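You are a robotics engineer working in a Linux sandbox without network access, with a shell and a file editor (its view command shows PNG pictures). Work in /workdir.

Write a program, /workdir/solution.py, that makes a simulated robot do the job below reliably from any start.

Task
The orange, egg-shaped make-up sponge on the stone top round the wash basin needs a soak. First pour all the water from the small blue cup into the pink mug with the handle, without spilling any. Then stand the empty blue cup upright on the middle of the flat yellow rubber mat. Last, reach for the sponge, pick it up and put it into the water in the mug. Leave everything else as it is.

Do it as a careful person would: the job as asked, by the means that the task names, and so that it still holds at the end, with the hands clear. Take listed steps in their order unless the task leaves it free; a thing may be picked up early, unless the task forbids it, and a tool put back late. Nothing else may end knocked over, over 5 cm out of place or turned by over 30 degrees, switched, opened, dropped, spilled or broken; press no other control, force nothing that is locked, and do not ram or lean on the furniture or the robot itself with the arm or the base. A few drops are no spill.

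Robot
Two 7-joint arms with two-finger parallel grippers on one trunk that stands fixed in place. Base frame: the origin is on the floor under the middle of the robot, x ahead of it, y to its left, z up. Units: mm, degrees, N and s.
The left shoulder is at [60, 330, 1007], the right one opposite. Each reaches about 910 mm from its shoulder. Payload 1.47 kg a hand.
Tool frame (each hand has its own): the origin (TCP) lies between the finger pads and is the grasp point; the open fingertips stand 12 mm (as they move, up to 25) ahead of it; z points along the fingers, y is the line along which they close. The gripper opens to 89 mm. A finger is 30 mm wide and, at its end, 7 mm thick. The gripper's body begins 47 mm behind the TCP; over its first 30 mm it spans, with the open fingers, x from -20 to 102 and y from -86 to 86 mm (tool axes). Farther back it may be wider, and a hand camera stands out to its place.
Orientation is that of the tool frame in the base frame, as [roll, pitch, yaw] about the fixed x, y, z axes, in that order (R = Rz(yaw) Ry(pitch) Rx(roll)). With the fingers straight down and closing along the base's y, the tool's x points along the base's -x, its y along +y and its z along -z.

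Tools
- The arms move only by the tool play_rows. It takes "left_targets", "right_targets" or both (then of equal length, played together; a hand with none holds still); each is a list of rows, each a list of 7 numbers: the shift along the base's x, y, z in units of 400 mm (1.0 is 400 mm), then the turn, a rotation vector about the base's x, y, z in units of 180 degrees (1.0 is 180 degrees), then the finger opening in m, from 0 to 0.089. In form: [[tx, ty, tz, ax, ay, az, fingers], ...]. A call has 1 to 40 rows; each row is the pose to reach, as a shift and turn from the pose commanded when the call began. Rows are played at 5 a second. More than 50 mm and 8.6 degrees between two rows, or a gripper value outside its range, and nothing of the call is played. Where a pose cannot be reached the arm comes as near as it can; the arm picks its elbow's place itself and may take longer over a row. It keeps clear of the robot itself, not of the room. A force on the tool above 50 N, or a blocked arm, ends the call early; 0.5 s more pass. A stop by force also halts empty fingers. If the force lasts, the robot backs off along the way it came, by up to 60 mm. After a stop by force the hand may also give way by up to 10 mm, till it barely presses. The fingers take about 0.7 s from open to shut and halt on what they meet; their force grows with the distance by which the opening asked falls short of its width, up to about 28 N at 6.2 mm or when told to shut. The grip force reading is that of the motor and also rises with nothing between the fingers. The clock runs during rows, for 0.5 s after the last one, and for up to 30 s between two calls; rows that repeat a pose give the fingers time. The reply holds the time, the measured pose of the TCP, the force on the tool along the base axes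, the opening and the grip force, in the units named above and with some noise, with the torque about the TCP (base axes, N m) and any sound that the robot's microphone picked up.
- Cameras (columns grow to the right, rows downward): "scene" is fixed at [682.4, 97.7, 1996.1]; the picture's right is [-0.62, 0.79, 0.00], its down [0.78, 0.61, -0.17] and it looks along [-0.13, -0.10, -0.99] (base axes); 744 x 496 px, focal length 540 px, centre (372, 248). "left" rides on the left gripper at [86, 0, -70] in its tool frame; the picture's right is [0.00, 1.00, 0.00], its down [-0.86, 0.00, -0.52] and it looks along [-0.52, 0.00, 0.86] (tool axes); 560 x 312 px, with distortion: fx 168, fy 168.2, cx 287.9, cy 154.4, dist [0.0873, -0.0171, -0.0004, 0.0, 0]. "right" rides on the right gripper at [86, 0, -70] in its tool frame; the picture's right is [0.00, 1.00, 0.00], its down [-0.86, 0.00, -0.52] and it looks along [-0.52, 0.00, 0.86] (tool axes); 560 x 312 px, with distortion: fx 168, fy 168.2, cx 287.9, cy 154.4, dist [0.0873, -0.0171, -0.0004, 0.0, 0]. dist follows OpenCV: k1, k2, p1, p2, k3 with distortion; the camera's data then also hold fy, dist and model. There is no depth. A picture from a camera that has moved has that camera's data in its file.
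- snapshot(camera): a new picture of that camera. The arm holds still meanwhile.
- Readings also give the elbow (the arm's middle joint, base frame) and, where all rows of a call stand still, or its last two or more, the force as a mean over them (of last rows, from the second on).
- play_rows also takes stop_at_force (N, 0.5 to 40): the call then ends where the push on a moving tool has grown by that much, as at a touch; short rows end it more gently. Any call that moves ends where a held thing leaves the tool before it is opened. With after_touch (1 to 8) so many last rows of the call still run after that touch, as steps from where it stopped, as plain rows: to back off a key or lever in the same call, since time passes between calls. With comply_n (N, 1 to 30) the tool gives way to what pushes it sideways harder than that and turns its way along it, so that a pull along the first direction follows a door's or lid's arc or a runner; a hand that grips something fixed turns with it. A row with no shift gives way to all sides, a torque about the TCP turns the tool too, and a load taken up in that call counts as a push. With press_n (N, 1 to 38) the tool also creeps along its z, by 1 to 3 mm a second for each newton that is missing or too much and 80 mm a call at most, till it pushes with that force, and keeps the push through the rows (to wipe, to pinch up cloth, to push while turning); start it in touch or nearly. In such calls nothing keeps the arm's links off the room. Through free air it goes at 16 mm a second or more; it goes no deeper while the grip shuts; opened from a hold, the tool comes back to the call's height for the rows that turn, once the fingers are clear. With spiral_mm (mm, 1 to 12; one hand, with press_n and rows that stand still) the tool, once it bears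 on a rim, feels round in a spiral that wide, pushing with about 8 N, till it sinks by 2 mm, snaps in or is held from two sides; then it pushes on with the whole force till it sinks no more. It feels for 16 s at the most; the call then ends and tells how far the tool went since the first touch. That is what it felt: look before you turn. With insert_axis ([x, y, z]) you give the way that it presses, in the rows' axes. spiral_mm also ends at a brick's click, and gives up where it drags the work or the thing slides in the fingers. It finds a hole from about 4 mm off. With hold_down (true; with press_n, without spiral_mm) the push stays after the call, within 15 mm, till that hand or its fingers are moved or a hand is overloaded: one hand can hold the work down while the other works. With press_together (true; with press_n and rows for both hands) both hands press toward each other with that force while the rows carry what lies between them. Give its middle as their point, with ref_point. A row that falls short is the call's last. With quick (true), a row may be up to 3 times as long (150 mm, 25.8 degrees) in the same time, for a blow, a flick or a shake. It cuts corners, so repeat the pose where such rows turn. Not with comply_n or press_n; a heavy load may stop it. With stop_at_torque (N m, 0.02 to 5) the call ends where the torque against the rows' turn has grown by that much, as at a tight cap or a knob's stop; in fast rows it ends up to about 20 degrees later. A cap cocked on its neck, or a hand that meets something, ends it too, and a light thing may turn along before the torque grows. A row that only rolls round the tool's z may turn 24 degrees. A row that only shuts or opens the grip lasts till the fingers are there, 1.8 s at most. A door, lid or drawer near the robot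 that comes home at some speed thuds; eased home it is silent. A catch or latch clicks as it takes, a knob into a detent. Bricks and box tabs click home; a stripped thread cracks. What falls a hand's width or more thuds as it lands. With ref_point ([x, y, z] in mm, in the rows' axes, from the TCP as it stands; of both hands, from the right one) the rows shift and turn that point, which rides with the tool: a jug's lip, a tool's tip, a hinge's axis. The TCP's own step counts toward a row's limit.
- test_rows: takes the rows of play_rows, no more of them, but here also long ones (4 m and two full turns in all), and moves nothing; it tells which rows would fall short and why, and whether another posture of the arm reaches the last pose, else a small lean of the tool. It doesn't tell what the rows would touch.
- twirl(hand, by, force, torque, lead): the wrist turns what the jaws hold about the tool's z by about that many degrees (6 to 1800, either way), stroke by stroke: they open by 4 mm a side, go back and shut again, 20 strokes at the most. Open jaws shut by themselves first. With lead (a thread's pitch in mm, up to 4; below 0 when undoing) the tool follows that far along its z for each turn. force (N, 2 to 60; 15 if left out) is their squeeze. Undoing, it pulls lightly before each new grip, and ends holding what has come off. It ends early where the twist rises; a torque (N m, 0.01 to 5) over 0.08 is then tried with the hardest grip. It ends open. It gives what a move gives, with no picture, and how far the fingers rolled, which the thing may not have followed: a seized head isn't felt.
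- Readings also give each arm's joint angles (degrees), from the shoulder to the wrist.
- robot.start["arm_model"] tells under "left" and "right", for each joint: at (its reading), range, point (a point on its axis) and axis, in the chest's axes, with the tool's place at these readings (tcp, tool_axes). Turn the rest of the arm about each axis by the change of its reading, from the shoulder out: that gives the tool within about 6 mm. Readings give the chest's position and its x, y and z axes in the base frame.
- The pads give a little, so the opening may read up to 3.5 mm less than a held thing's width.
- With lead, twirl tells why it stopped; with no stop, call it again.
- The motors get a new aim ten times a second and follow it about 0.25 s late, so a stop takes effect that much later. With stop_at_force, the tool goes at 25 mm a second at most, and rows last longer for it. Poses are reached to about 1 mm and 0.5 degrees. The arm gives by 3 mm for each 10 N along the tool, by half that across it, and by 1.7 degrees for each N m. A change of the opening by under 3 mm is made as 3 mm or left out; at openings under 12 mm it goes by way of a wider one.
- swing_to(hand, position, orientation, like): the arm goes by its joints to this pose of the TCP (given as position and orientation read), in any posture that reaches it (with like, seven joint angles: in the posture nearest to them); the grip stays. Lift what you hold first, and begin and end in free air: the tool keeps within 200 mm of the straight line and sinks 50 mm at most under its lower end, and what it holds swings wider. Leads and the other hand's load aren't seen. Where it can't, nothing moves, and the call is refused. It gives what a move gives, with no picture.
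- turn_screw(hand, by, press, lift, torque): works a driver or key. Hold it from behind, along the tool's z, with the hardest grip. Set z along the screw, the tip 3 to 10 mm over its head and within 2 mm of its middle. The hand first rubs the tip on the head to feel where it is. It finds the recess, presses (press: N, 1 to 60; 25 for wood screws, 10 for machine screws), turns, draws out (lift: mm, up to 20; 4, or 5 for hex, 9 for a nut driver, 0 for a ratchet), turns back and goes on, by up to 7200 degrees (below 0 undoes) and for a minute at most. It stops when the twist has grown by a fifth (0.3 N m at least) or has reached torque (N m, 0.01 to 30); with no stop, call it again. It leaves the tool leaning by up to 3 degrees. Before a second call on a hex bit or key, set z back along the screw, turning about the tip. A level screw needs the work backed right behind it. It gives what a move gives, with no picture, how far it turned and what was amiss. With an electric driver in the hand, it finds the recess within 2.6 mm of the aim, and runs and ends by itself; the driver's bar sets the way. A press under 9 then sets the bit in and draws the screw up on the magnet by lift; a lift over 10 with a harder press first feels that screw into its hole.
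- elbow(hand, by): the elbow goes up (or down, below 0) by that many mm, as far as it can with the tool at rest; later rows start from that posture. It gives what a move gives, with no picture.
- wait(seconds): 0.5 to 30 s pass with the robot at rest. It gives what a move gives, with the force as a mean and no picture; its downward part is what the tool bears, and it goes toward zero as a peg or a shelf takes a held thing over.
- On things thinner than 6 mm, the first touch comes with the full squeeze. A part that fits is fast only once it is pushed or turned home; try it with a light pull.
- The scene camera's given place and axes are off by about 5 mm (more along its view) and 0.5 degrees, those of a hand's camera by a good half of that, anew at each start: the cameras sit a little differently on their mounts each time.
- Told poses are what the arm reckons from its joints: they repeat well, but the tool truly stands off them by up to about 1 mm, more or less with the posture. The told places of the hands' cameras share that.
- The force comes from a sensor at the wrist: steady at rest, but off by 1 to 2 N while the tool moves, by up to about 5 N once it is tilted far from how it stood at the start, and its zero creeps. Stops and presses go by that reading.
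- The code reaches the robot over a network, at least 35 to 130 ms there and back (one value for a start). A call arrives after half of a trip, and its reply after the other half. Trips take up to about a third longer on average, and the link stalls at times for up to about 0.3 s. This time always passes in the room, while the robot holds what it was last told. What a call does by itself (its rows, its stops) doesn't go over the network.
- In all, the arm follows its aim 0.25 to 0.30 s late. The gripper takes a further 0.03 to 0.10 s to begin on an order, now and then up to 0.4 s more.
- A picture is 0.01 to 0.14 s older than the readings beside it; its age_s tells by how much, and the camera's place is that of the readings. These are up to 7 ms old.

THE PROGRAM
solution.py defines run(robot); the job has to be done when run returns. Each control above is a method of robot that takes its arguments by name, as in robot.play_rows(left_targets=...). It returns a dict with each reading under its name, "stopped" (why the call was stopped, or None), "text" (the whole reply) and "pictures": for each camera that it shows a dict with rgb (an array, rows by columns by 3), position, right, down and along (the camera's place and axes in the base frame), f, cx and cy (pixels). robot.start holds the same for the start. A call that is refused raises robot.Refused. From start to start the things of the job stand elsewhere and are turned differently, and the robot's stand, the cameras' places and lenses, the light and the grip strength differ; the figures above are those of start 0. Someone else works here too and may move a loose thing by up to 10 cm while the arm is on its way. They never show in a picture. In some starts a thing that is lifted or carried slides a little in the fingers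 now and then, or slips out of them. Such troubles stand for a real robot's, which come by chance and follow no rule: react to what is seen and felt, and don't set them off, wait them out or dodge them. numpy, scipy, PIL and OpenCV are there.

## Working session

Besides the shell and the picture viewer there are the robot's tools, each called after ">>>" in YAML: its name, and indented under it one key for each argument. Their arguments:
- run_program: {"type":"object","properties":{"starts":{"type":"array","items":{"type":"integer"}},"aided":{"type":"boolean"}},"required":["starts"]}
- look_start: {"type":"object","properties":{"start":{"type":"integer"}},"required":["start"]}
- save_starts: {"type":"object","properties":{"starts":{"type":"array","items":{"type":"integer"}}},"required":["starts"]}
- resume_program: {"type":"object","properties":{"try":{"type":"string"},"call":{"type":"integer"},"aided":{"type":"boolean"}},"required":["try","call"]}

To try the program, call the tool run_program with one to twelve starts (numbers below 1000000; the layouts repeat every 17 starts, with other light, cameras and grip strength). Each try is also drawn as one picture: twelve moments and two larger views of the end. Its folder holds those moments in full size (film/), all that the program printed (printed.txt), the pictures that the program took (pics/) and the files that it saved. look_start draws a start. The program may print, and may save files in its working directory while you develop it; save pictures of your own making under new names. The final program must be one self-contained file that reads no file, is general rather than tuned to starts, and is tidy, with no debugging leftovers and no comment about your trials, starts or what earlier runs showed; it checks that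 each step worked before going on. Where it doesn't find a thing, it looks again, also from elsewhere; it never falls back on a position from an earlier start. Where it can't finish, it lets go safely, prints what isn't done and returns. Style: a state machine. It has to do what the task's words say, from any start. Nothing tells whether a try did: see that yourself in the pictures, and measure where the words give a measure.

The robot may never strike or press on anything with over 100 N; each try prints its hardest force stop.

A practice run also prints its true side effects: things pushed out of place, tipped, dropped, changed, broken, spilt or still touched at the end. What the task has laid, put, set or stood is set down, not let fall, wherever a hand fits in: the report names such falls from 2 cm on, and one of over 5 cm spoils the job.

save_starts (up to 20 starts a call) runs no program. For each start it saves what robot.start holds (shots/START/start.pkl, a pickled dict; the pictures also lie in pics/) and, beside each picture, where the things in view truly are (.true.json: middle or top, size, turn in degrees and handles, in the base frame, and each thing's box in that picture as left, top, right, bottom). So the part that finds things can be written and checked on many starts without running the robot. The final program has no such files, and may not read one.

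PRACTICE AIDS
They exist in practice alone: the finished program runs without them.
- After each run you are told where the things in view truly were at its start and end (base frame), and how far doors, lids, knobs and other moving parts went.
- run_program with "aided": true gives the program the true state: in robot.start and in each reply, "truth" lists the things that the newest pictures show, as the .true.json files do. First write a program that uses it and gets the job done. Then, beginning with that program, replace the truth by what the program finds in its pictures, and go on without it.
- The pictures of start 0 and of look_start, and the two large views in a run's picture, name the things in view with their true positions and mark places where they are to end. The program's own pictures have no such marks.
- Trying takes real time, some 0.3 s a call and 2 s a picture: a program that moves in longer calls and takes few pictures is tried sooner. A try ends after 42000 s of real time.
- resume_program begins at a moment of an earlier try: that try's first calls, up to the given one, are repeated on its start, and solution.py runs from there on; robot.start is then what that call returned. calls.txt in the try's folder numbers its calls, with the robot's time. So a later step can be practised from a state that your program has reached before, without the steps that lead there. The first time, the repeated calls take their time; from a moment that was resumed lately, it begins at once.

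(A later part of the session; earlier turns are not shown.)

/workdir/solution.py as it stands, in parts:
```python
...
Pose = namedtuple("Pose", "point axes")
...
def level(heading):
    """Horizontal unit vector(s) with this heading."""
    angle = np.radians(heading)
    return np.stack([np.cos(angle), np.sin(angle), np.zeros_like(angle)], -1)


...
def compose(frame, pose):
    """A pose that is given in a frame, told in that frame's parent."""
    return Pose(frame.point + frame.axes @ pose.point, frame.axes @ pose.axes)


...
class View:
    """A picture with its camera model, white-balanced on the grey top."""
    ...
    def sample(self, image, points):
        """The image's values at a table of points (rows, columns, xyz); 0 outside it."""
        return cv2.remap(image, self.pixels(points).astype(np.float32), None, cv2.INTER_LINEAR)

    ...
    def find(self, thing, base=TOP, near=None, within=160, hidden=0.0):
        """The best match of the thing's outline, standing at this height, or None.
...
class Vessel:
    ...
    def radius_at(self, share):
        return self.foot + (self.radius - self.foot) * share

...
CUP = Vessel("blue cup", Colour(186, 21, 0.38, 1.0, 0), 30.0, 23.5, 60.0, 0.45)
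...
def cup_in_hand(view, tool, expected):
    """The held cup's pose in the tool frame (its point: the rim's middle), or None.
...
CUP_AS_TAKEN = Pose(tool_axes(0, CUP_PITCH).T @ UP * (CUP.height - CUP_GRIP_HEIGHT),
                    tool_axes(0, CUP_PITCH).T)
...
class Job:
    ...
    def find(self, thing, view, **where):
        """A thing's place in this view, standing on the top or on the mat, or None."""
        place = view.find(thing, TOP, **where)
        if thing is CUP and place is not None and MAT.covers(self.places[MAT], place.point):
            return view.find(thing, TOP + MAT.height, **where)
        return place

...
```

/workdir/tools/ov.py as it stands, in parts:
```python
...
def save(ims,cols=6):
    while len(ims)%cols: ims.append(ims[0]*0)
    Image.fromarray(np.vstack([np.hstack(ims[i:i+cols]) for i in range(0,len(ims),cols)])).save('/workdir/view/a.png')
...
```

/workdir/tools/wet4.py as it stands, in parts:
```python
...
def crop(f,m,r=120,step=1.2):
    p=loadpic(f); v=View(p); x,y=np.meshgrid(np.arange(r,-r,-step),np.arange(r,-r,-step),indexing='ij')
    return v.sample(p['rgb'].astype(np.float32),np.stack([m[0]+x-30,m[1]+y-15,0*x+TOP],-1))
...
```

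```bash
cd /workdir && sed -n 800,1170p solution.py
```

```text
            self.arm = self.pouring_arm(cup.point, mug.point, mat.point)
            return self.take_cup
        if apart(cup.point, mat.point) < CENTRED:
            self.done.add(STOOD)
        elif apart(cup.point, mat.point) > 2 * CENTRED:
            self.done.discard(STOOD)
        if STOOD not in self.done:
            self.arm = self.nearer_arm(mat.point)
            return self.take_cup
        if SOAKED in self.done or self.sponge_is_in_mug(scene):
            self.done.add(SOAKED)
            return None
        self.arm = self.nearer_arm(self.locate(SPONGE, scene).point, mug.point)
        return self.take_sponge

    def take_cup(self):
        arm = self.arm
        self.hover(CUP, pitch=self.in_turn(30, 40, 20), short=60)
        self.close_in(CUP, lambda cup: cup_poses(arm, cup.point, CUP_AS_TAKEN, self.places[MUG]))
        arm.grip(2 * CUP.radius + 1)
        arm.grip(CUP_SQUEEZED)
        self.holding, self.held = CUP, CUP_AS_TAKEN
        self.check_cup()
        arm.move(backed(arm.pose, 0, 25), speed=60)
        self.check_cup()
        if self.cup_needs_new_grip():
            return self.put_cup_back
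        return self.stand_cup if POURED in self.done else self.pour

    def pour(self):
        arm = self.arm
        self.track(MUG, lambda mug: self.carrying_poses(mug, MUG_VIEWS))
        self.check_cup()
        if self.cup_needs_new_grip():
            return self.put_cup_back
        for _, pour in plan_pours(arm, arm.joints, self.places[MUG].point, self.held)[:3]:
            arm.move(pour.pose(pour.START), speed=120)
            if arm.can_play(pour.poses()):
                break
        else:
            return self.put_cup_back
        if not self.is_still_there(MUG) or self.check_cup(arm.look()) > 4:
            return self.pour
        arm.play(pour.poses())
        arm.wait(3)
        arm.play(pour.poses()[::-1])
        view = arm.look()
        self.check_cup(view)
        if water_shows(view, compose(arm.pose, self.held)):
            raise Setback("there is water left in the cup")
        self.done.add(POURED)
        return self.stand_cup

    def put_cup_back(self):
        """Set the cup down where it was, for a new grip or for the other hand."""
        self.bring_cup_over(self.places[CUP].point)
        self.set_cup_down()
        self.park()
        return self.choose

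    def stand_cup(self):
        if self.arm is not self.nearer_arm(self.places[MAT].point):
            return self.put_cup_back
        mat = self.track(MAT, lambda mat: self.carrying_poses(mat, MAT_VIEWS))
        self.bring_cup_over(mat.point + UP * MAT.height)
        if not self.is_still_there(MAT):
            return self.stand_cup
        self.set_cup_down()
        if self.find(CUP, self.arm.look(), near=mat.point, within=CENTRED, hidden=0.3) is None:
            raise Setback("the cup doesn't stand on the middle of the mat")
        self.done.add(STOOD)
        self.park()
        return self.choose

    def take_sponge(self):
        arm = self.arm
        self.hover(SPONGE, pitch=self.in_turn(60, 45, 75), short=90)
        arm.grip(SPONGE_OPENING)
        self.close_in(SPONGE, lambda sponge: sponge_poses(arm, sponge, self.places[MUG]))
        arm.grip(SPONGE_SQUEEZED)
        self.holding = SPONGE
        arm.move(backed(arm.pose, STANDOFF), speed=80)
        self.check_sponge(arm.look())
        return self.soak

    def soak(self):
        arm = self.arm
        mug = self.track(MUG, self.poses_over_mug).point
        self.check_sponge(arm.look())
        axes = arm.pose.axes
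        mouth = Pose(at_height(mug, RIM), axes)
        for depth, opening in RELEASES:
            arm.move(backed(mouth, 0, tip_reach(SPONGE_SQUEEZED) + 25), speed=60)
            arm.move(backed(mouth, tip_reach(opening) - depth), speed=25, stop_at_force=3)
            arm.grip(opening)
            arm.wait(0.7)
            arm.grip(SPONGE_SQUEEZED)
            arm.move(backed(mouth, 0, tip_reach(SPONGE_SQUEEZED) + 25), speed=60)
            if not self.sponge_is_held(arm.look()):
                break
        else:
            raise Setback("the sponge doesn't leave the fingers")
        self.holding = None
        self.check_soaked()
        self.done.add(SOAKED)
        self.park()
        return self.choose

    def recover(self):
        """After a setback, go on with what is in the hand, or begin the step anew."""
        arm = self.arm
        arm.wait(1)
        if self.holding is CUP and self.cup_is_gripped():
            arm.rise(CARRY_HEIGHT)
            if POURED not in self.done:
                return self.pour
            self.untwist()
            return self.stand_cup
        if self.holding is SPONGE and self.sponge_is_held(arm.look()):
            arm.rise(CARRY_HEIGHT)
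            return self.soak
        self.holding = None
        self.park()
        return self.begin

    def finish(self):
        """Let go of what is still held where it came from, and say what isn't done."""
        try:
            if self.holding is CUP and self.cup_is_gripped():
                self.carry_cup_over(self.places[CUP].point)
                self.set_cup_down()
            elif self.holding is SPONGE:
                self.put_sponge_back()
            if len(self.done) < len(STEPS):
                self.park()
        except (Setback, self.robot.Refused) as trouble:
            print(f"finish: {trouble}")
        for step in STEPS:
            print(f"{'done' if step in self.done else 'NOT DONE'}: {step}")

    # ------------------------------------------------------------ looking

    def scene(self):
        return View(self.robot.snapshot(camera="scene")["pictures"]["scene"])

    def find(self, thing, view, **where):
        """A thing's place in this view, standing on the top or on the mat, or None."""
        place = view.find(thing, TOP, **where)
        if thing is CUP and place is not None and MAT.covers(self.places[MAT], place.point):
            return view.find(thing, TOP + MAT.height, **where)
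        return place

    def note(self, thing, place, view):
        if thing is MUG:
            place = place._replace(yaw=handle_heading(view, place.point))
        self.places[thing] = place
        return place

    def locate(self, thing, scene):
        """Find a thing anywhere on the top; what the scene camera misses, the hands look for."""
        place = self.overhead[thing] = self.find(thing, scene)
        if place is not None:
            return self.note(thing, place, scene)
        for arm, heading in zip(itertools.cycle(self.arms), SEARCH_HEADINGS):
            arm.swing(arm.pointing(heading, 560, 1080, 45))
            view = arm.look()
            place = self.find(thing, view)
            arm.swing(arm.rest)
            if place is not None:
                return self.note(thing, place, view)
        raise Setback(f"the {thing.name} is nowhere to be seen")

    def inspect(self, thing):
        """Find a thing with the hand camera, and tell how far it is from where it was thought."""
        before = self.places[thing]
        place = self.find(thing, self.arm.look(), near=before.point)
        if place is None:
            place = self.find(thing, self.scene(), near=before.point)
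            if place is None or apart(place.point, before.point) < 25:
                raise Setback(f"the {thing.name} doesn't show in the hand camera")
        distance = apart(place.point, before.point)
        if thing is MUG:
            place = place._replace(yaw=before.yaw if distance < 25 else None)
        self.places[thing] = place
        return distance

    def is_still_there(self, thing):
        """Whether the scene camera shows a thing under the hand as it did at its last look."""
        before, scene = self.overhead[thing], self.scene()
        now = self.find(thing, scene, near=self.places[thing].point, hidden=0.55)
        if now is None or before is None:
            same = now is before
        else:
            same = apart(now.point, before.point) < 6 or scene.score(thing, before) >= now.score
        if not same:
            self.overhead[thing] = now
        return same

    def cup_is_gripped(self):
        return self.arm.opening > CUP_SQUEEZED + 5 and self.arm.squeeze > 3

    def check_cup(self, view=None):
        """See how the cup sits in the fingers now; tells how far it has slid."""
        held = cup_in_hand(view or self.arm.look(), self.arm.pose, self.held)
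        if held is None or not self.cup_is_gripped():
            raise Setback("the cup isn't in the hand as it should be")
        slide, self.held = span(self.held, held)[0], held
        return slide

    def cup_needs_new_grip(self):
        """Whether the cup has slid near the pads' edges; it is taken anew only so many times."""
        ahead, _, up = CUP_AS_TAKEN.axes.T @ (self.held.point - CUP_AS_TAKEN.point)
        return (abs(ahead) > 9 or not -8 < up < 16) and self.visits[self.take_cup] < TRIES

    def sponge_is_held(self, view):
        between_tips = backed(self.arm.pose, -SPONGE_AHEAD).point
        return share_with_colour(view, SPONGE.colour, between_tips, 10) > 0.4

    def check_sponge(self, view):
        if not self.sponge_is_held(view):
            raise Setback("the sponge isn't in the hand")

    def sponge_is_in_mug(self, view):
        mouth = at_height(self.places[MUG].point, RIM)
        return share_with_colour(view, SPONGE.colour, mouth, MUG.bore - 8) > 0.12

    def check_soaked(self):
        """Look straight down into the mug."""
        arm, eye = self.arm, at_height(self.places[MUG].point, RIM + 155)
        turns = [tool_axes(arm.heading_to(eye), pitch) for pitch in (60, 45, 30)]
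        arm.move(*self.way_to([Pose(eye - axes @ CAMERA, axes) for axes in turns], "the mug"))
        if not self.sponge_is_in_mug(arm.look()):
            raise Setback("the sponge doesn't show in the mug")

    # ------------------------------------------------------------ moving

    def way_to(self, goals, what, then=lambda goal: []):
        """A path over the mug's height to the first goal in reach, with what is to follow."""
        arm = self.arm
        here, risen = arm.pose, arm.risen(CARRY_HEIGHT)
        for overs in zip(*(arm.above(goal, CARRY_HEIGHT)[:2] for goal in goals)):
            for over, goal in zip(overs, goals):
                detour = [risen, over] if apart(here.point, goal.point) > 30 else []
                if arm.can_follow([*detour, goal, *then(goal)]):
                    return [*detour, goal, *then(goal)]
        raise Setback(f"the {arm.hand} arm can't reach {what}")

    def park(self):
        self.arm.rise(SWING_HEIGHT)
        self.arm.grip(OPEN)
        self.arm.swing(self.arm.rest)

    def untwist(self):
        """Swing the empty cup to where the arm has a plain posture, if there is a way."""
        arm, height = self.arm, SWING_HEIGHT + CUP_GRIP_HEIGHT
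        arm.rise(height)
        with suppress(self.robot.Refused):
            arm.swing(arm.pointing(arm.heading_to(arm.pose.point), 550, height, CUP_PITCH))

    def hover(self, thing, pitch, short):
        """Swing the empty hand to a place above and short of the thing, and look at it."""
        arm, point = self.arm, self.places[thing].point
        reach = np.clip(apart(point, arm.shoulder) - short, 500, 700)
        arm.swing(arm.pointing(arm.heading_to(point), reach, SWING_HEIGHT, pitch))
        self.inspect(thing)

    def track(self, thing, viewpoints):
        """Go and look at a thing until it is seen where it was expected."""
        for _ in range(TRIES):
            self.arm.move(*self.way_to(viewpoints(self.places[thing].point), f"the {thing.name}"),
                          speed=150)
            if self.inspect(thing) < 25:
                return self.places[thing]
        raise Setback(f"the {thing.name} doesn't stay in one place")

    def close_in(self, thing, grasps):
        """Bring the open fingers round a thing, following it if it is moved meanwhile."""
        arm = self.arm
        for _ in range(TRIES):
            before = self.places[thing]
            *way, grasp = self.way_to([backed(grasp, STANDOFF) for grasp in grasps(before)],
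                                      f"the {thing.name}", lambda goal: [backed(goal, -STANDOFF)])
            arm.move(*way)
            if self.inspect(thing) > 10:
                continue
            grasp = Pose(grasp.point + self.places[thing].point - before.point, grasp.axes)
            arm.move(backed(grasp, STANDOFF), grasp, speed=90)
            try:
                if self.inspect(thing) < 7:
                    return
            except Setback:
                arm.move(backed(grasp, STANDOFF))
                raise
            arm.move(backed(grasp, STANDOFF))
        raise Setback(f"the {thing.name} doesn't stay in one place")

    def nearer_arm(self, *points):
        return min(self.arms, key=lambda arm: max(apart(arm.shoulder, point) for point in points))

    def pouring_arm(self, cup, mug, mat):
        """The arm that serves the mat if it pours with ease, or else the one that pours better."""
        def cost(arm):
            grasp = Pose(cup + UP * CUP_GRIP_HEIGHT, tool_axes(arm.heading_to(cup), CUP_PITCH))
            heading = arm.heading_to(mug)
            ready = arm.chain.plain_posture(arm.pointing(heading, 550, CARRY_HEIGHT, CUP_PITCH))
            if ready is None or arm.chain.plain_posture(grasp) is None:
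                return np.inf
            plans = [plan_pours(arm, ready, mug + error * level(heading), CUP_AS_TAKEN)
                     for error in (-15, 25)]
            return max(plan[0][0] if plan else 10 for plan in plans)

        return min(self.arms, key=lambda arm: (max(2.0, cost(arm)), apart(arm.shoulder, mat)))

    def carrying_poses(self, point, offsets):
        """Poses, the cup upright, from which the hand camera sees past the cup to this point.

        The offsets tell how far the hand stands ahead and to the left of the point.
        """
        ahead, aside = self.in_turn(*offsets)
        heading = self.arm.heading_to(point) + np.degrees(aside / apart(point, self.arm.shoulder))
        turns = [turn(UP * (heading + swerve)) for swerve in SWERVES]
        return [Pose(at_height(point + axes @ [ahead, aside, 0], CARRY_HEIGHT),
                     axes @ self.held.axes.T) for axes in turns]

    def poses_over_mug(self, mug):
        heading = self.arm.heading_to(mug)
        return [backed(Pose(at_height(mug, RIM), tool_axes(heading, pitch)), STANDOFF)
                for pitch in range(90, 40, -5)]

    def carry_cup_over(self, foot):
        goals = cup_poses(self.arm, foot, self.held, self.places[MUG])
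        *way, _, _ = self.way_to([backed(goal, 0, HOVER) for goal in goals], "the cup's place",
                                 lambda goal: [backed(goal, back, -HOVER) for back in (0, 80)])
        self.arm.move(*way, speed=150)

    def bring_cup_over(self, foot):
        """Hold the cup upright, a little above this point, making up for its slides."""
        self.check_cup()
        for _ in range(TRIES):
            self.carry_cup_over(foot)
            if self.check_cup() < 3:
                return
        raise Setback("the cup keeps sliding in the fingers")

    def set_cup_down(self):
        """Lower the cup till it is borne, let go and draw back."""
        arm = self.arm
        if not arm.move(backed(arm.pose, 0, -HOVER - 10), speed=20, stop_at_force=3):
            raise Setback("nothing bears the cup")
        arm.grip(OPEN)
        self.holding = None
        arm.move(backed(arm.pose, 80), speed=120)

    def put_sponge_back(self):
        arm = self.arm
        goals = sponge_poses(arm, self.places[SPONGE], self.places[MUG])
        *way, down = self.way_to([backed(goal, STANDOFF) for goal in goals], "the sponge's place",
                                 lambda goal: [backed(goal, -STANDOFF)])
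        arm.move(*way)
        arm.move(down, speed=25, stop_at_force=3)
        arm.grip(SPONGE_OPENING)
        self.holding = None
        arm.move(backed(arm.pose, STANDOFF))


def run(robot):
    Job(robot).run()
```

```bash
cd /workdir && python3 - <<'E'
from PIL import Image, ImageDraw
import glob
d='runs/029_start4028/pics/'
names=['020_right','025_right','031_right','034_right','040_right','046_right','048_right','050_right','052_right','055_right','061_right','069_left']
W,H=560,312
im=Image.new('RGB',(W*3,H*4))
for i,n in enumerate(names):
    p=Image.open(d+n+'.png').convert('RGB')
    ImageDraw.Draw(p).text((5,5),n,fill=(255,255,0))
    im.paste(p,((i%3)*W,(i//3)*H))
im.save('/tmp/m4028.png')
E
```

```text
(no output)
```

View /tmp/m4028.png

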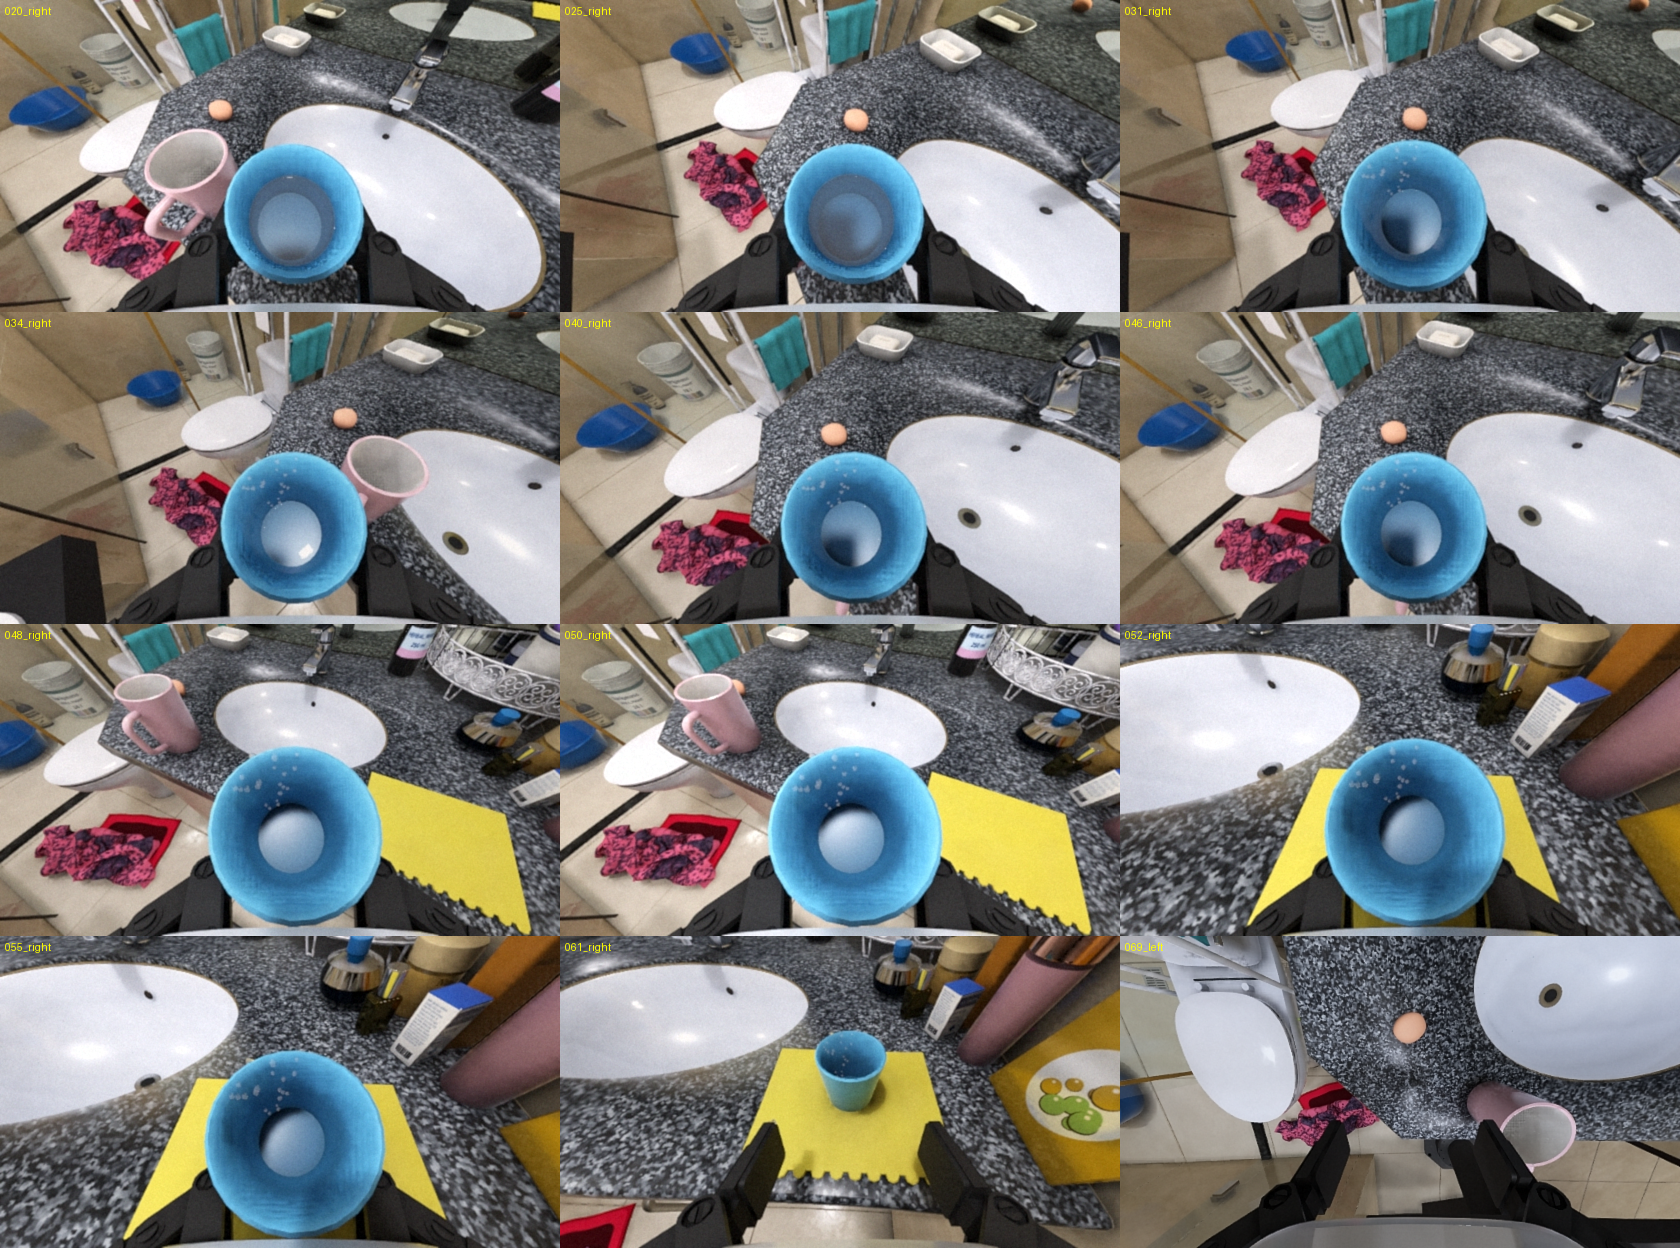

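```bash
cd /workdir && cat runs/029_start4028/pics/031_right.json; ls tools; cat > /tmp/slides.py <<'E'
import sys, glob, json, os
import numpy as np
from PIL import Image
sys.path.insert(0,'/workdir')
import solution as S
CAMAX=np.array([[0,1,0],[-0.857,0,-0.515],[-0.515,0,0.857]])
def load(p):
    d=json.load(open(p[:-4]+'.json')); d['rgb']=np.array(Image.open(p).convert('RGB')); return d
for run in sorted(glob.glob('/workdir/runs/028_*')+glob.glob('/workdir/runs/029_*')):
    out=[]; held={'left':S.CUP_AS_TAKEN,'right':S.CUP_AS_TAKEN}
    for p in sorted(glob.glob(run+'/pics/*.png')):
        n=os.path.basename(p)[:-4]; hand=n.split('_')[1]
        if hand=='scene' or n.startswith('000'): continue
        d=load(p); v=S.View(d)
        A=v.axes.T@CAMAX
        U,_,Vt=np.linalg.svd(A); A=U@Vt
        tool=S.Pose(v.eye-A@S.CAMERA,A)
        h=S.cup_in_hand(v,tool,held[hand])
        if h is None or np.linalg.norm(h.point-S.CUP_AS_TAKEN.point)>40:
            held[hand]=S.CUP_AS_TAKEN
            if out and out[-1]!='|': out.append('|')
            continue
        held[hand]=h
        a,_,u=S.CUP_AS_TAKEN.axes.T@(h.point-S.CUP_AS_TAKEN.point)
        out.append((n[:3],a,u))
    grips=[]; cur=[]
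    for o in out+['|']:
        if o=='|':
            if len(cur)>1: grips.append(cur)
            cur=[]
        else: cur.append(o)
    txt=[]
    for g in grips:
        a0,u0=g[1][1],g[1][2]
        m=max(g[1:],key=lambda o:np.hypot(o[1]-a0,o[2]-u0))
        txt.append(f"[{g[0][0]}-{g[-1][0]} slide {np.hypot(m[1]-a0,m[2]-u0):.0f} (ahead {m[1]-a0:.0f}, up {m[2]-u0:.0f})]")
    print(os.path.basename(run),len(open(run+'/calls.txt').readlines()),'calls',*txt, '::', ' / '.join(l.strip() for l in open(run+'/printed.txt') if not l.startswith('done')))
E
python3 /tmp/slides.py; rm -rf /workdir/__pycache__
```

```text
{"position": [559.0, 142.6, 1080.5], "right": [0.8323, -0.5525, 0.0443], "down": [-0.4642, -0.7385, -0.4891], "along": [0.3029, 0.3866, -0.8711], "f": 168.0, "cx": 287.9, "cy": 154.4, "fy": 168.2, "dist": [0.0873, -0.0171, -0.0004, 0.0, 0], "model": "radial", "age_s": 0.028}base.py
brief.sh
build.sh
cam.py
col.py
debug.py
dims.py
fing.py
fing2.py
held.py
ikfit.py
kin.py
lay.py
mattest.py
mkexp.py
mock.py
mont.py
mugset.py
ov.py
pick.py
ptest.py
search.py
slides.py
sub.py
summ.py
v1.py
v2.py
vp.py
vtest.py
wet.py
wet2.py
wet3.py
wet4.py
028_start3013 65 calls [012-037 slide 7 (ahead -1, up 7)] :: 
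028_start3014 65 calls [011-037 slide 1 (ahead 0, up -1)] :: 
028_start3015 65 calls [011-037 slide 5 (ahead 2, up -4)] :: 
028_start3016 89 calls [012-024 slide 34 (ahead -2, up -34)] [041-067 slide 3 (ahead 2, up 3)] :: 
028_start3017 67 calls [011-040 slide 7 (ahead -1, up 7)] :: 
028_start3018 65 calls [012-037 slide 1 (ahead 0, up -1)] :: 
028_start4021 65 calls [012-037 slide 5 (ahead 2, up -5)] :: 
028_start4022 71 calls [011-037 slide 7 (ahead -1, up 7)] :: 
028_start4023 65 calls [011-037 slide 5 (ahead 3, up -4)] :: 
028_start4024 90 calls [011-040 slide 0 (ahead 0, up -0)] [056-068 slide 1 (ahead 0, up -1)] :: pour: the pink mug doesn't show in the hand camera
028_start4025 86 calls [011-035 slide 1 (ahead -0, up -1)] [051-063 slide 1 (ahead 0, up -1)] :: 
028_start4026 71 calls [011-037 slide 4 (ahead 3, up 2)] :: 
029_start4027 71 calls [011-037 slide 2 (ahead 1, up -2)] :: 
029_start4028 80 calls [011-055 slide 20 (ahead -1, up 20)] :: pour: there is water left in the cup / stand_cup: the cup doesn't stand on the middle of the mat
029_start4029 89 calls [011-063 slide 6 (ahead 3, up 4)] :: 
029_start4030 90 calls [011-037 slide 11 (ahead 5, up 10)] [056-067 slide 2 (ahead 0, up -2)] :: 
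029_start4031 93 calls [011-035 slide 0 (ahead 0, up 0)] [051-063 slide 1 (ahead 0, up -1)] :: 
029_start4032 65 calls [011-037 slide 5 (ahead 1, up 5)] :: 
```

```bash
cd /workdir && python3 - <<'E'
from PIL import Image, ImageDraw
import glob,os
W,H=420,234
a=[p for p in sorted(glob.glob('runs/028_start3016/pics/*.png')) if 'scene' not in p and 11<=int(os.path.basename(p)[:3])<=50][:12]
b=[p for p in sorted(glob.glob('runs/029_start4029/pics/*.png')) if 'scene' not in p and 20<=int(os.path.basename(p)[:3])<=72][:16]
ps=a+b
im=Image.new('RGB',(W*4,H*((len(ps)+3)//4)))
for i,n in enumerate(ps):
    p=Image.open(n).convert('RGB').resize((W,H))
    ImageDraw.Draw(p).text((5,5),n.split('/')[1][-4:]+' '+os.path.basename(n),fill=(255,255,0))
    im.paste(p,((i%4)*W,(i//4)*H))
im.save('/tmp/m3016.png')
E
paste <(head -50 runs/028_start3016/calls.txt) <(sed -n 15,64p runs/029_start4029/calls.txt)
python3 - <<'E'
import sys, json, numpy as np
sys.dont_write_bytecode=True
sys.path.insert(0,'/workdir')
from PIL import Image
import solution as S
CAMAX=np.array([[0,1,0],[-0.857,0,-0.515],[-0.515,0,0.857]])
def load(p):
    d=json.load(open(p[:-4]+'.json')); d['rgb']=np.array(Image.open(p).convert('RGB')); return d
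for n in ['025','031','046']:
    v=S.View(load(f'/workdir/runs/029_start4028/pics/{n}_right.png'))
    A=v.axes.T@CAMAX; U,_,Vt=np.linalg.svd(A); A=U@Vt
    tool=S.Pose(v.eye-A@S.CAMERA,A); h=S.cup_in_hand(v,tool,S.CUP_AS_TAKEN); rim=S.compose(tool,h)
    heights = np.linspace(8, 14, 5)[:, None, None]
    wall = (S.level(np.linspace(-50, 50, 15)) * (S.CUP.radius_at(heights / 60) - 2) + S.UP * (heights - 60))
    s=v.sample(v.saturation, rim.point + wall @ rim.axes.T)
    print(n, np.median(s).round(2), np.median(s,1).round(2))
v=S.View(load('/workdir/runs/029_start4028/pics/061_right.png'))
print(v.find(S.CUP,808.,near=np.array([590,-300,804.]),within=60,hidden=0.3), v.find(S.CUP,804.,near=np.array([590,-300,804.]),within=60,hidden=0.3))
E
```

```text
1 3.7 s swing_to	15 27.0 s play_rows
2 7.3 s swing_to	16 27.0 s snapshot
3 7.4 s snapshot	17 27.2 s snapshot
4 16.7 s swing_to	18 30.9 s play_rows
5 16.7 s snapshot	19 31.0 s test_rows
6 19.3 s play_rows	20 31.0 s snapshot
7 19.4 s snapshot	21 33.0 s play_rows
8 21.9 s play_rows	22 33.1 s snapshot
9 22.0 s snapshot	23 33.4 s snapshot
10 23.8 s play_rows	24 37.2 s play_rows
11 25.2 s play_rows	25 37.2 s test_rows
12 25.2 s snapshot	26 37.3 s snapshot
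13 26.7 s play_rows	27 39.4 s play_rows
14 26.8 s snapshot	28 39.4 s snapshot
15 30.7 s play_rows	29 39.5 s snapshot
16 30.7 s snapshot	30 42.7 s play_rows
17 30.9 s snapshot	31 42.7 s test_rows
18 31.2 s snapshot	32 43.0 s snapshot
19 34.9 s play_rows	33 44.9 s play_rows
20 35.0 s snapshot	34 45.0 s snapshot
21 37.5 s play_rows	35 45.1 s snapshot
22 39.1 s play_rows	36 47.9 s play_rows
23 40.9 s play_rows	37 47.9 s test_rows
24 42.5 s play_rows	38 48.0 s snapshot
25 43.7 s play_rows	39 49.9 s play_rows
26 47.2 s swing_to	40 50.0 s snapshot
27 47.3 s snapshot	41 50.1 s snapshot
28 56.6 s swing_to	42 52.9 s play_rows
29 56.7 s snapshot	43 53.0 s test_rows
30 59.2 s play_rows	44 53.0 s snapshot
31 59.3 s snapshot	45 53.2 s snapshot
32 61.8 s play_rows	46 58.5 s play_rows
33 61.9 s snapshot	47 62.0 s wait
34 63.8 s play_rows	48 67.2 s play_rows
35 65.2 s play_rows	49 67.2 s snapshot
36 65.3 s snapshot	50 72.1 s play_rows
37 66.8 s play_rows	51 72.2 s snapshot
38 66.8 s snapshot	52 72.4 s snapshot
39 70.7 s play_rows	53 76.6 s play_rows
40 70.8 s snapshot	54 76.6 s snapshot
41 71.0 s snapshot	55 76.7 s snapshot
42 75.0 s play_rows	56 79.4 s play_rows
43 75.1 s test_rows	57 81.0 s play_rows
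44 75.2 s snapshot	58 82.7 s play_rows
45 75.4 s snapshot	59 82.8 s snapshot
46 80.7 s play_rows	60 84.7 s play_rows
47 84.2 s wait	61 85.9 s play_rows
48 89.4 s play_rows	62 89.3 s swing_to
49 89.5 s snapshot	63 89.4 s snapshot
50 94.6 s play_rows	64 92.0 s swing_to
025 0.35 [0.35 0.34 0.35 0.35 0.35]
031 0.49 [0.46 0.47 0.5  0.56 0.6 ]
046 0.52 [0.45 0.47 0.53 0.63 0.69]
Place(point=array([ 600.49653338, -302.47151896,  808.        ]), yaw=np.float64(0.0), score=0.730355978012085) Place(point=array([ 605.19073994, -302.09918831,  804.        ]), yaw=np.float64(0.0), score=0.7577616572380066)
```

View /tmp/m3016.png

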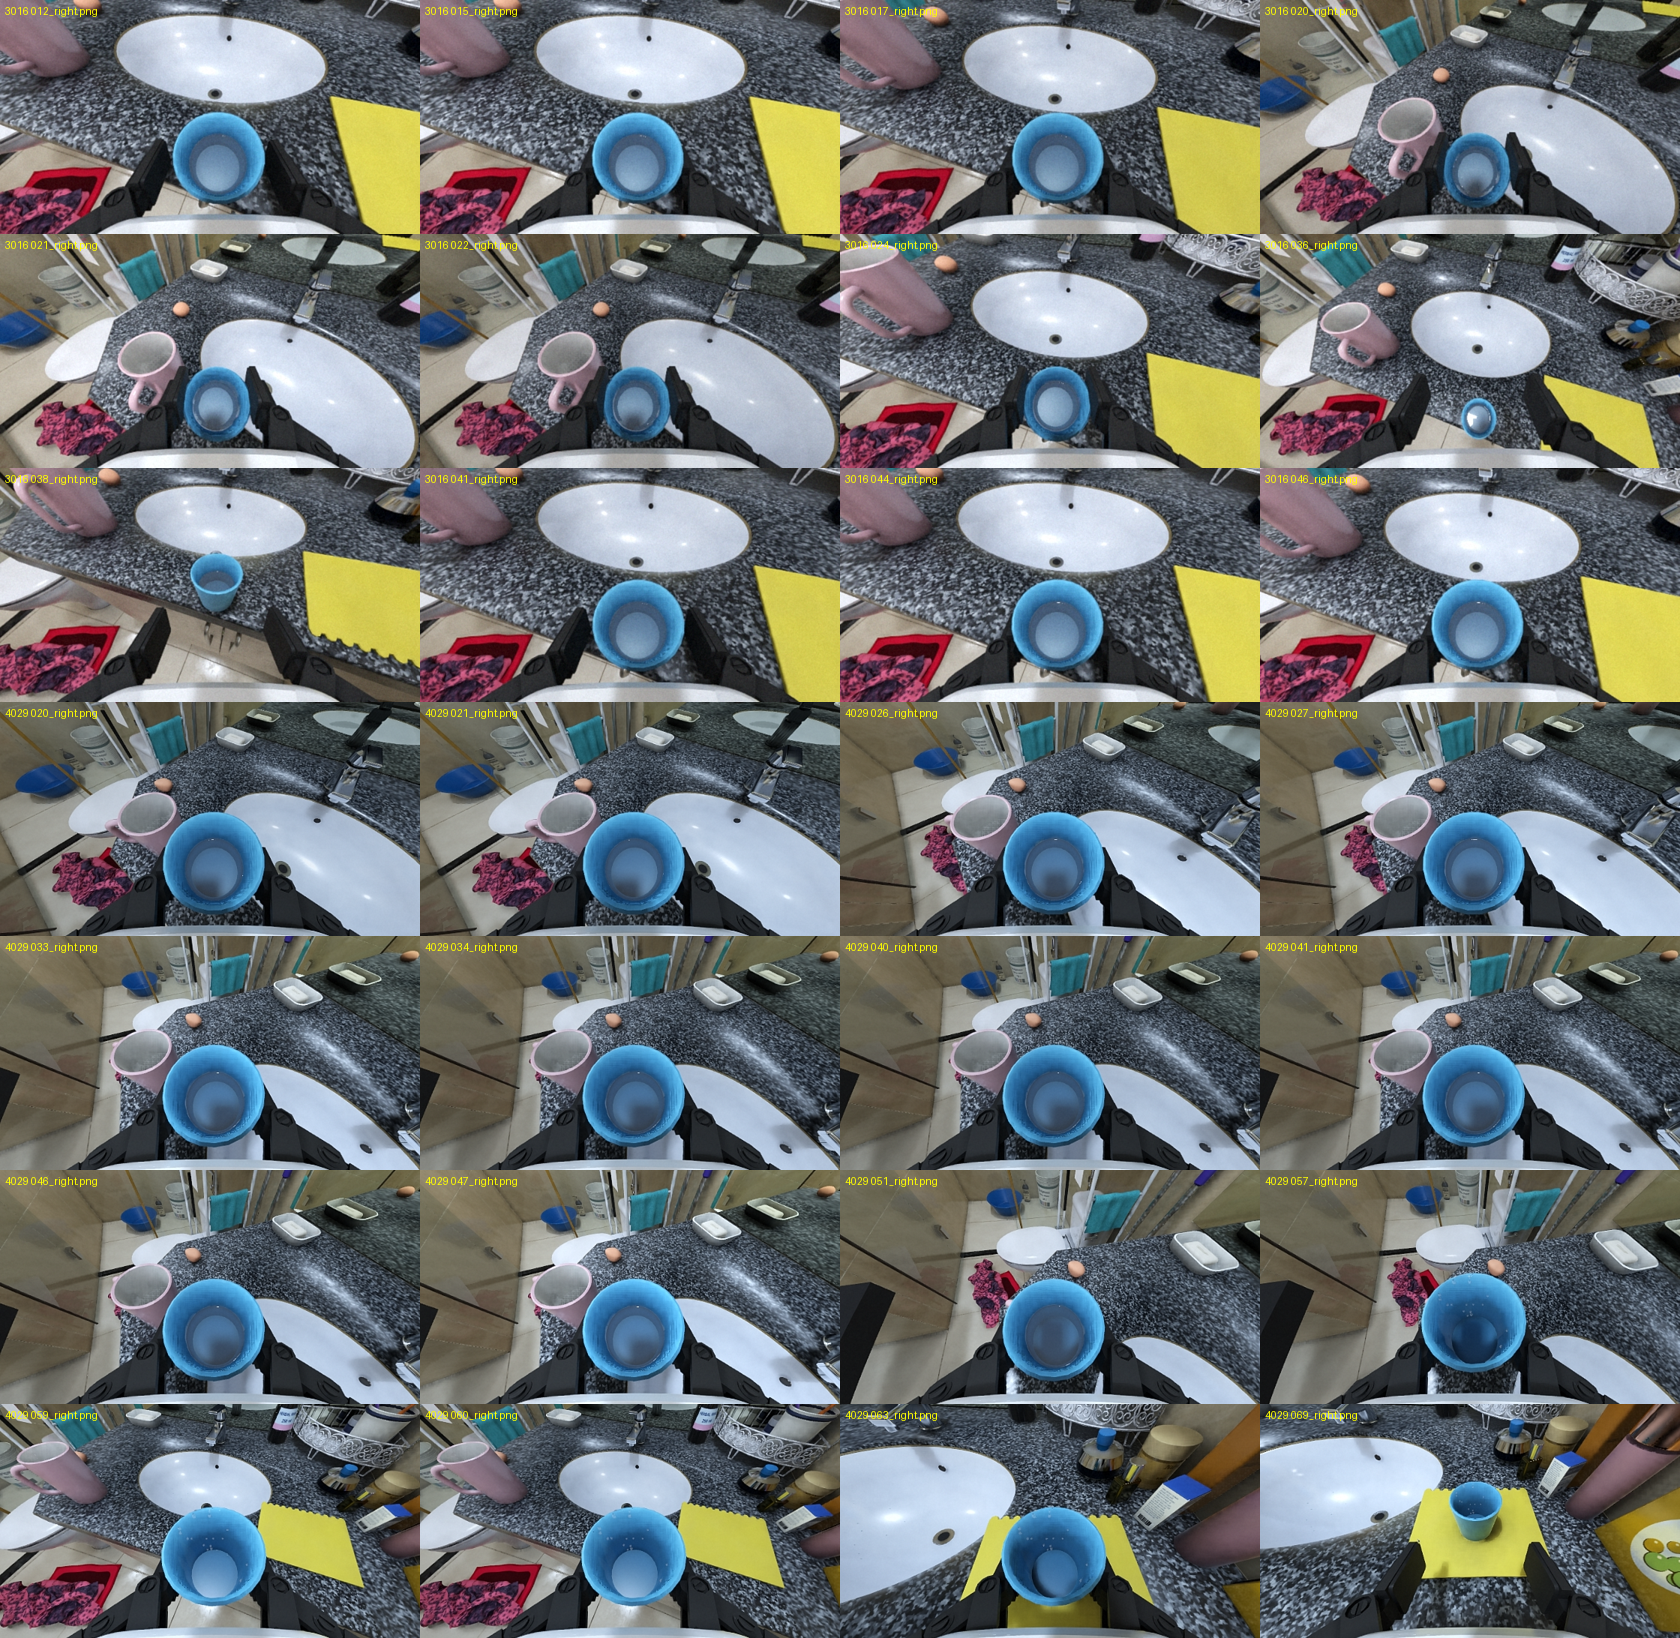

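```bash
cd /workdir && cat tools/wet4.py; cat tools/build.sh; ls src; ls runs | wc -l; ls runs | cut -c1-3 | uniq -c | tr '\n' ' '; grep -n "water_shows" -r src
```

```text
# scene difference round the mug, after the pour
import sys; sys.path.insert(0,'/workdir/tools')
from mugset import *
def crop(f,m,r=120,step=1.2):
    p=loadpic(f); v=View(p); x,y=np.meshgrid(np.arange(r,-r,-step),np.arange(r,-r,-step),indexing='ij')
    return v.sample(p['rgb'].astype(np.float32),np.stack([m[0]+x-30,m[1]+y-15,0*x+TOP],-1))
ims=[]
for run in sys.argv[1:]:
    fs=sorted(glob.glob(run+'/pics/*scene.png')); log=open(run+'/log.txt').read()
    if 'water_shows' not in log: continue
    m=View(loadpic(fs[1])).find(MUG).point
    a,b=(crop(f,m) for f in (fs[1],fs[-1]))
    im=np.clip(128+5*cv2.GaussianBlur(b-a*np.median(b/(a+1)),(0,0),1.3),0,255).astype(np.uint8)
    pl=re.findall(r'plan_pours? (?:\d+: )?(.*)',log.split('water_shows')[0])[-1]
    e=re.findall(r'EXP (.*)',log)
    if e: cv2.putText(im,e[0],(2,195),0,.5,(255,255,0),1)
    cv2.putText(im,run.split('start')[-1]+' '+pl,(2,12),0,.4,(255,0,0),1); ims.append(im)
while len(ims)%7: ims.append(ims[0]*0)
Image.fromarray(np.vstack([np.hstack(ims[i:i+7]) for i in range(0,len(ims),7)])).save('view/a.png')
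#!/bin/bash
cd /workdir; cat src/[a-f]_*.py > final.py
if [ "$1" = final ]; then cp final.py solution.py; else cat final.py tools/debug.py $1 > solution.py; fi
python3 -m py_compile solution.py && wc -l solution.py
a_head.py
b_vision.py
c_hand_vision.py
d_arm.py
e_plan.py
f_job.py
139
      1 002       1 003       1 004       2 005       8 006       4 007       3 008       2 009      10 010       1 011       1 012       2 013       5 014       6 015       8 016      12 017       1 018      10 019      12 020       1 021       1 022      10 023       1 024      12 025       1 026       5 027      12 028       6 029 src/c_hand_vision.py:56:def water_shows(view, rim):
src/f_job.py:108:        if water_shows(view, compose(arm.pose, self.held)):
```

```bash
cd /workdir && cat > tools/water_margin.py <<'E'
# water reading in the pictures just before and just after each pour
import sys, glob, json, os, pickle
sys.dont_write_bytecode=True
import numpy as np
from PIL import Image
sys.path.insert(0,'/workdir')
import solution as S
CAMAX=np.array([[0,1,0],[-0.857,0,-0.515],[-0.515,0,0.857]])
def load(p):
    d=json.load(open(p[:-4]+'.json')); d['rgb']=np.array(Image.open(p).convert('RGB')); return d
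def rim_of(p):
    v=S.View(load(p)); A=v.axes.T@CAMAX; U,_,Vt=np.linalg.svd(A); A=U@Vt
    tool=S.Pose(v.eye-A@S.CAMERA,A); h=S.cup_in_hand(v,tool,S.CUP_AS_TAKEN)
    return v,(None if h is None else S.compose(tool,h))
H=np.arange(4,41,2.0)
def profile(v,rim):
    heights=H[:,None,None]
    wall=(S.level(np.linspace(-50,50,15))*(S.CUP.radius_at(heights/60)-2)+S.UP*(heights-60))
    return np.median(v.sample(v.saturation,rim.point+wall@rim.axes.T),1)
out=[]
for run in sorted(glob.glob('/workdir/runs/0[12]*')):
    if int(os.path.basename(run)[:3])<17: continue
    ps=[p for p in sorted(glob.glob(run+'/pics/*.png')) if 'scene' not in p and not os.path.basename(p).startswith('000')]
    for a,b in zip(ps,ps[1:]):
        na,nb=(int(os.path.basename(p)[:3]) for p in (a,b))
        da,db=(json.load(open(p[:-4]+'.json')) for p in (a,b))
        if nb-na==6 and np.linalg.norm(np.subtract(da['position'],db['position']))<3:
            (va,ra),(vb,rb)=rim_of(a),rim_of(b)
            if ra is None or rb is None: continue
            out.append((os.path.basename(run),a,b,profile(va,ra),profile(vb,rb)))
pickle.dump(out,open('/tmp/water.pkl','wb')); print(len(out))
E
python3 tools/water_margin.py && python3 - <<'E'
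import pickle, numpy as np
o=pickle.load(open('/tmp/water.pkl','rb')); H=np.arange(4,41,2.0)
o=[x for x in o if not (x[0]=='029_start4028' and '040' in x[1])]+[]
F=np.array([x[3] for x in o]); E=np.array([x[4] for x in o])
np.set_printoptions(precision=2,linewidth=200,suppress=True)
print('H    ',H)
for n,A in (('full',F),('empty',E)):
    for q in (0,5,50,95,100): print(n,q,np.percentile(A,q,axis=0))
band=(H>=8)&(H<=14)
for name,f in (('median 8-14',lambda A:np.median(A[:,band],1)),('max 8-14',lambda A:A[:,band].max(1)),('max 8-18',lambda A:A[:,(H>=8)&(H<=18)].max(1)),('max 8-16',lambda A:A[:,(H>=8)&(H<=16)].max(1))):
    print(name,'full top',np.sort(f(F))[-6:],'empty low',np.sort(f(E))[:6],[o[i][0][-5:] for i in np.argsort(f(E))[:4]],[o[i][0][-5:] for i in np.argsort(f(F))[-4:]])
E
```

```text
86
H     [ 4.  6.  8. 10. 12. 14. 16. 18. 20. 22. 24. 26. 28. 30. 32. 34. 36. 38. 40.]
full 0 [0.22 0.23 0.25 0.28 0.3  0.31 0.32 0.32 0.32 0.32 0.32 0.31 0.31 0.33 0.39 0.46 0.53 0.59 0.6 ]
full 5 [0.28 0.29 0.3  0.31 0.32 0.33 0.33 0.34 0.34 0.33 0.33 0.33 0.33 0.36 0.43 0.54 0.62 0.62 0.61]
full 50 [0.35 0.35 0.36 0.36 0.36 0.36 0.37 0.37 0.36 0.36 0.36 0.37 0.39 0.49 0.61 0.64 0.64 0.64 0.63]
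full 95 [0.38 0.39 0.39 0.39 0.39 0.39 0.4  0.39 0.39 0.39 0.39 0.51 0.64 0.68 0.68 0.68 0.67 0.66 0.65]
full 100 [0.42 0.41 0.42 0.42 0.42 0.42 0.42 0.43 0.43 0.42 0.49 0.63 0.7  0.7  0.69 0.68 0.67 0.67 0.66]
empty 0 [0.3  0.31 0.34 0.36 0.37 0.37 0.37 0.36 0.35 0.35 0.36 0.36 0.37 0.41 0.54 0.59 0.59 0.59 0.59]
empty 5 [0.37 0.37 0.39 0.39 0.39 0.4  0.4  0.4  0.39 0.39 0.42 0.54 0.6  0.6  0.61 0.61 0.61 0.6  0.6 ]
empty 50 [0.62 0.63 0.63 0.64 0.64 0.64 0.65 0.65 0.65 0.65 0.64 0.64 0.65 0.64 0.64 0.64 0.63 0.62 0.62]
empty 95 [0.67 0.67 0.67 0.68 0.68 0.68 0.68 0.68 0.68 0.68 0.68 0.68 0.67 0.68 0.67 0.67 0.66 0.65 0.65]
empty 100 [0.69 0.69 0.69 0.69 0.69 0.69 0.7  0.69 0.69 0.7  0.7  0.69 0.69 0.69 0.69 0.69 0.68 0.68 0.66]
median 8-14 full top [0.39 0.39 0.39 0.4  0.4  0.42] empty low [0.37 0.37 0.37 0.38 0.39 0.4 ] ['t2010', 't2000', 't2003', 't2012'] ['t4029', 't2014', 't2002', 't3010']
max 8-14 full top [0.39 0.4  0.4  0.4  0.41 0.42] empty low [0.37 0.37 0.38 0.38 0.39 0.4 ] ['t2010', 't2000', 't2003', 't2012'] ['t3016', 't2014', 't2002', 't3010']
max 8-18 full top [0.4  0.4  0.4  0.4  0.41 0.43] empty low [0.37 0.38 0.39 0.39 0.39 0.4 ] ['t2010', 't2000', 't2012', 't4029'] ['t4025', 't2014', 't2002', 't3010']
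max 8-16 full top [0.4  0.4  0.4  0.4  0.41 0.42] empty low [0.37 0.38 0.38 0.39 0.39 0.4 ] ['t2010', 't2000', 't2012', 't2003'] ['t4025', 't2014', 't2002', 't3010']
```

```bash
cd /workdir && python3 - <<'E'
import pickle, numpy as np, os
from PIL import Image, ImageDraw
o=pickle.load(open('/tmp/water.pkl','rb')); H=np.arange(4,41,2.0)
np.set_printoptions(precision=2,linewidth=200,suppress=True)
band=(H>=8)&(H<=14)
low=sorted(o,key=lambda x:np.median(x[4][band]))[:16]
im=Image.new('RGB',(8*210,4*210))
for i,x in enumerate(low):
    last=[p for p in o if p[0]==x[0]][-1] is x
    print(x[0],os.path.basename(x[1]),os.path.basename(x[2]),'last pair of its try' if last else 'followed by another',x[4][1:9])
    for j in (1,2):
        p=Image.open(x[j]).convert('RGB').crop((185,102,395,312))
        ImageDraw.Draw(p).text((3,3),x[0][-4:]+' '+os.path.basename(x[j])[:3],fill=(255,0,0))
        im.paste(p,(((i%4)*2+j-1)*210,(i//4)*210))
im.save('/tmp/low.png')
E
```

```text
027_start2010 023_right.png 029_right.png followed by another [0.32 0.35 0.36 0.37 0.37 0.37 0.36 0.35]
027_start2000 023_right.png 029_right.png followed by another [0.31 0.35 0.37 0.37 0.37 0.38 0.38 0.38]
020_start2003 027_right.png 033_right.png followed by another [0.33 0.34 0.37 0.38 0.38 0.39 0.39 0.4 ]
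027_start2012 023_right.png 029_right.png followed by another [0.34 0.35 0.37 0.38 0.38 0.38 0.39 0.39]
029_start4029 034_right.png 040_right.png followed by another [0.39 0.39 0.39 0.39 0.39 0.39 0.39 0.38]
027_start2014 023_right.png 029_right.png followed by another [0.37 0.39 0.4  0.4  0.4  0.4  0.4  0.38]
029_start4028 025_right.png 031_right.png followed by another [0.45 0.46 0.48 0.54 0.6  0.62 0.62 0.63]
029_start4028 040_right.png 046_right.png last pair of its try [0.43 0.45 0.48 0.59 0.69 0.71 0.71 0.71]
023_start2013 034_right.png 040_right.png last pair of its try [0.57 0.57 0.57 0.57 0.57 0.59 0.59 0.6 ]
019_start178 025_right.png 031_right.png last pair of its try [0.56 0.59 0.59 0.58 0.57 0.57 0.57 0.59]
025_start3009 025_right.png 031_right.png last pair of its try [0.61 0.6  0.6  0.57 0.55 0.58 0.6  0.61]
025_start3012 025_right.png 031_right.png last pair of its try [0.66 0.63 0.56 0.56 0.61 0.63 0.66 0.66]
025_start3005 025_left.png 031_left.png last pair of its try [0.59 0.59 0.58 0.58 0.6  0.6  0.6  0.61]
019_start1009 032_right.png 038_right.png last pair of its try [0.58 0.58 0.58 0.59 0.6  0.62 0.63 0.63]
017_start1008 025_right.png 031_right.png last pair of its try [0.6  0.59 0.59 0.59 0.6  0.61 0.61 0.62]
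017_start1002 025_right.png 031_right.png last pair of its try [0.61 0.61 0.61 0.59 0.58 0.62 0.6  0.61]
```

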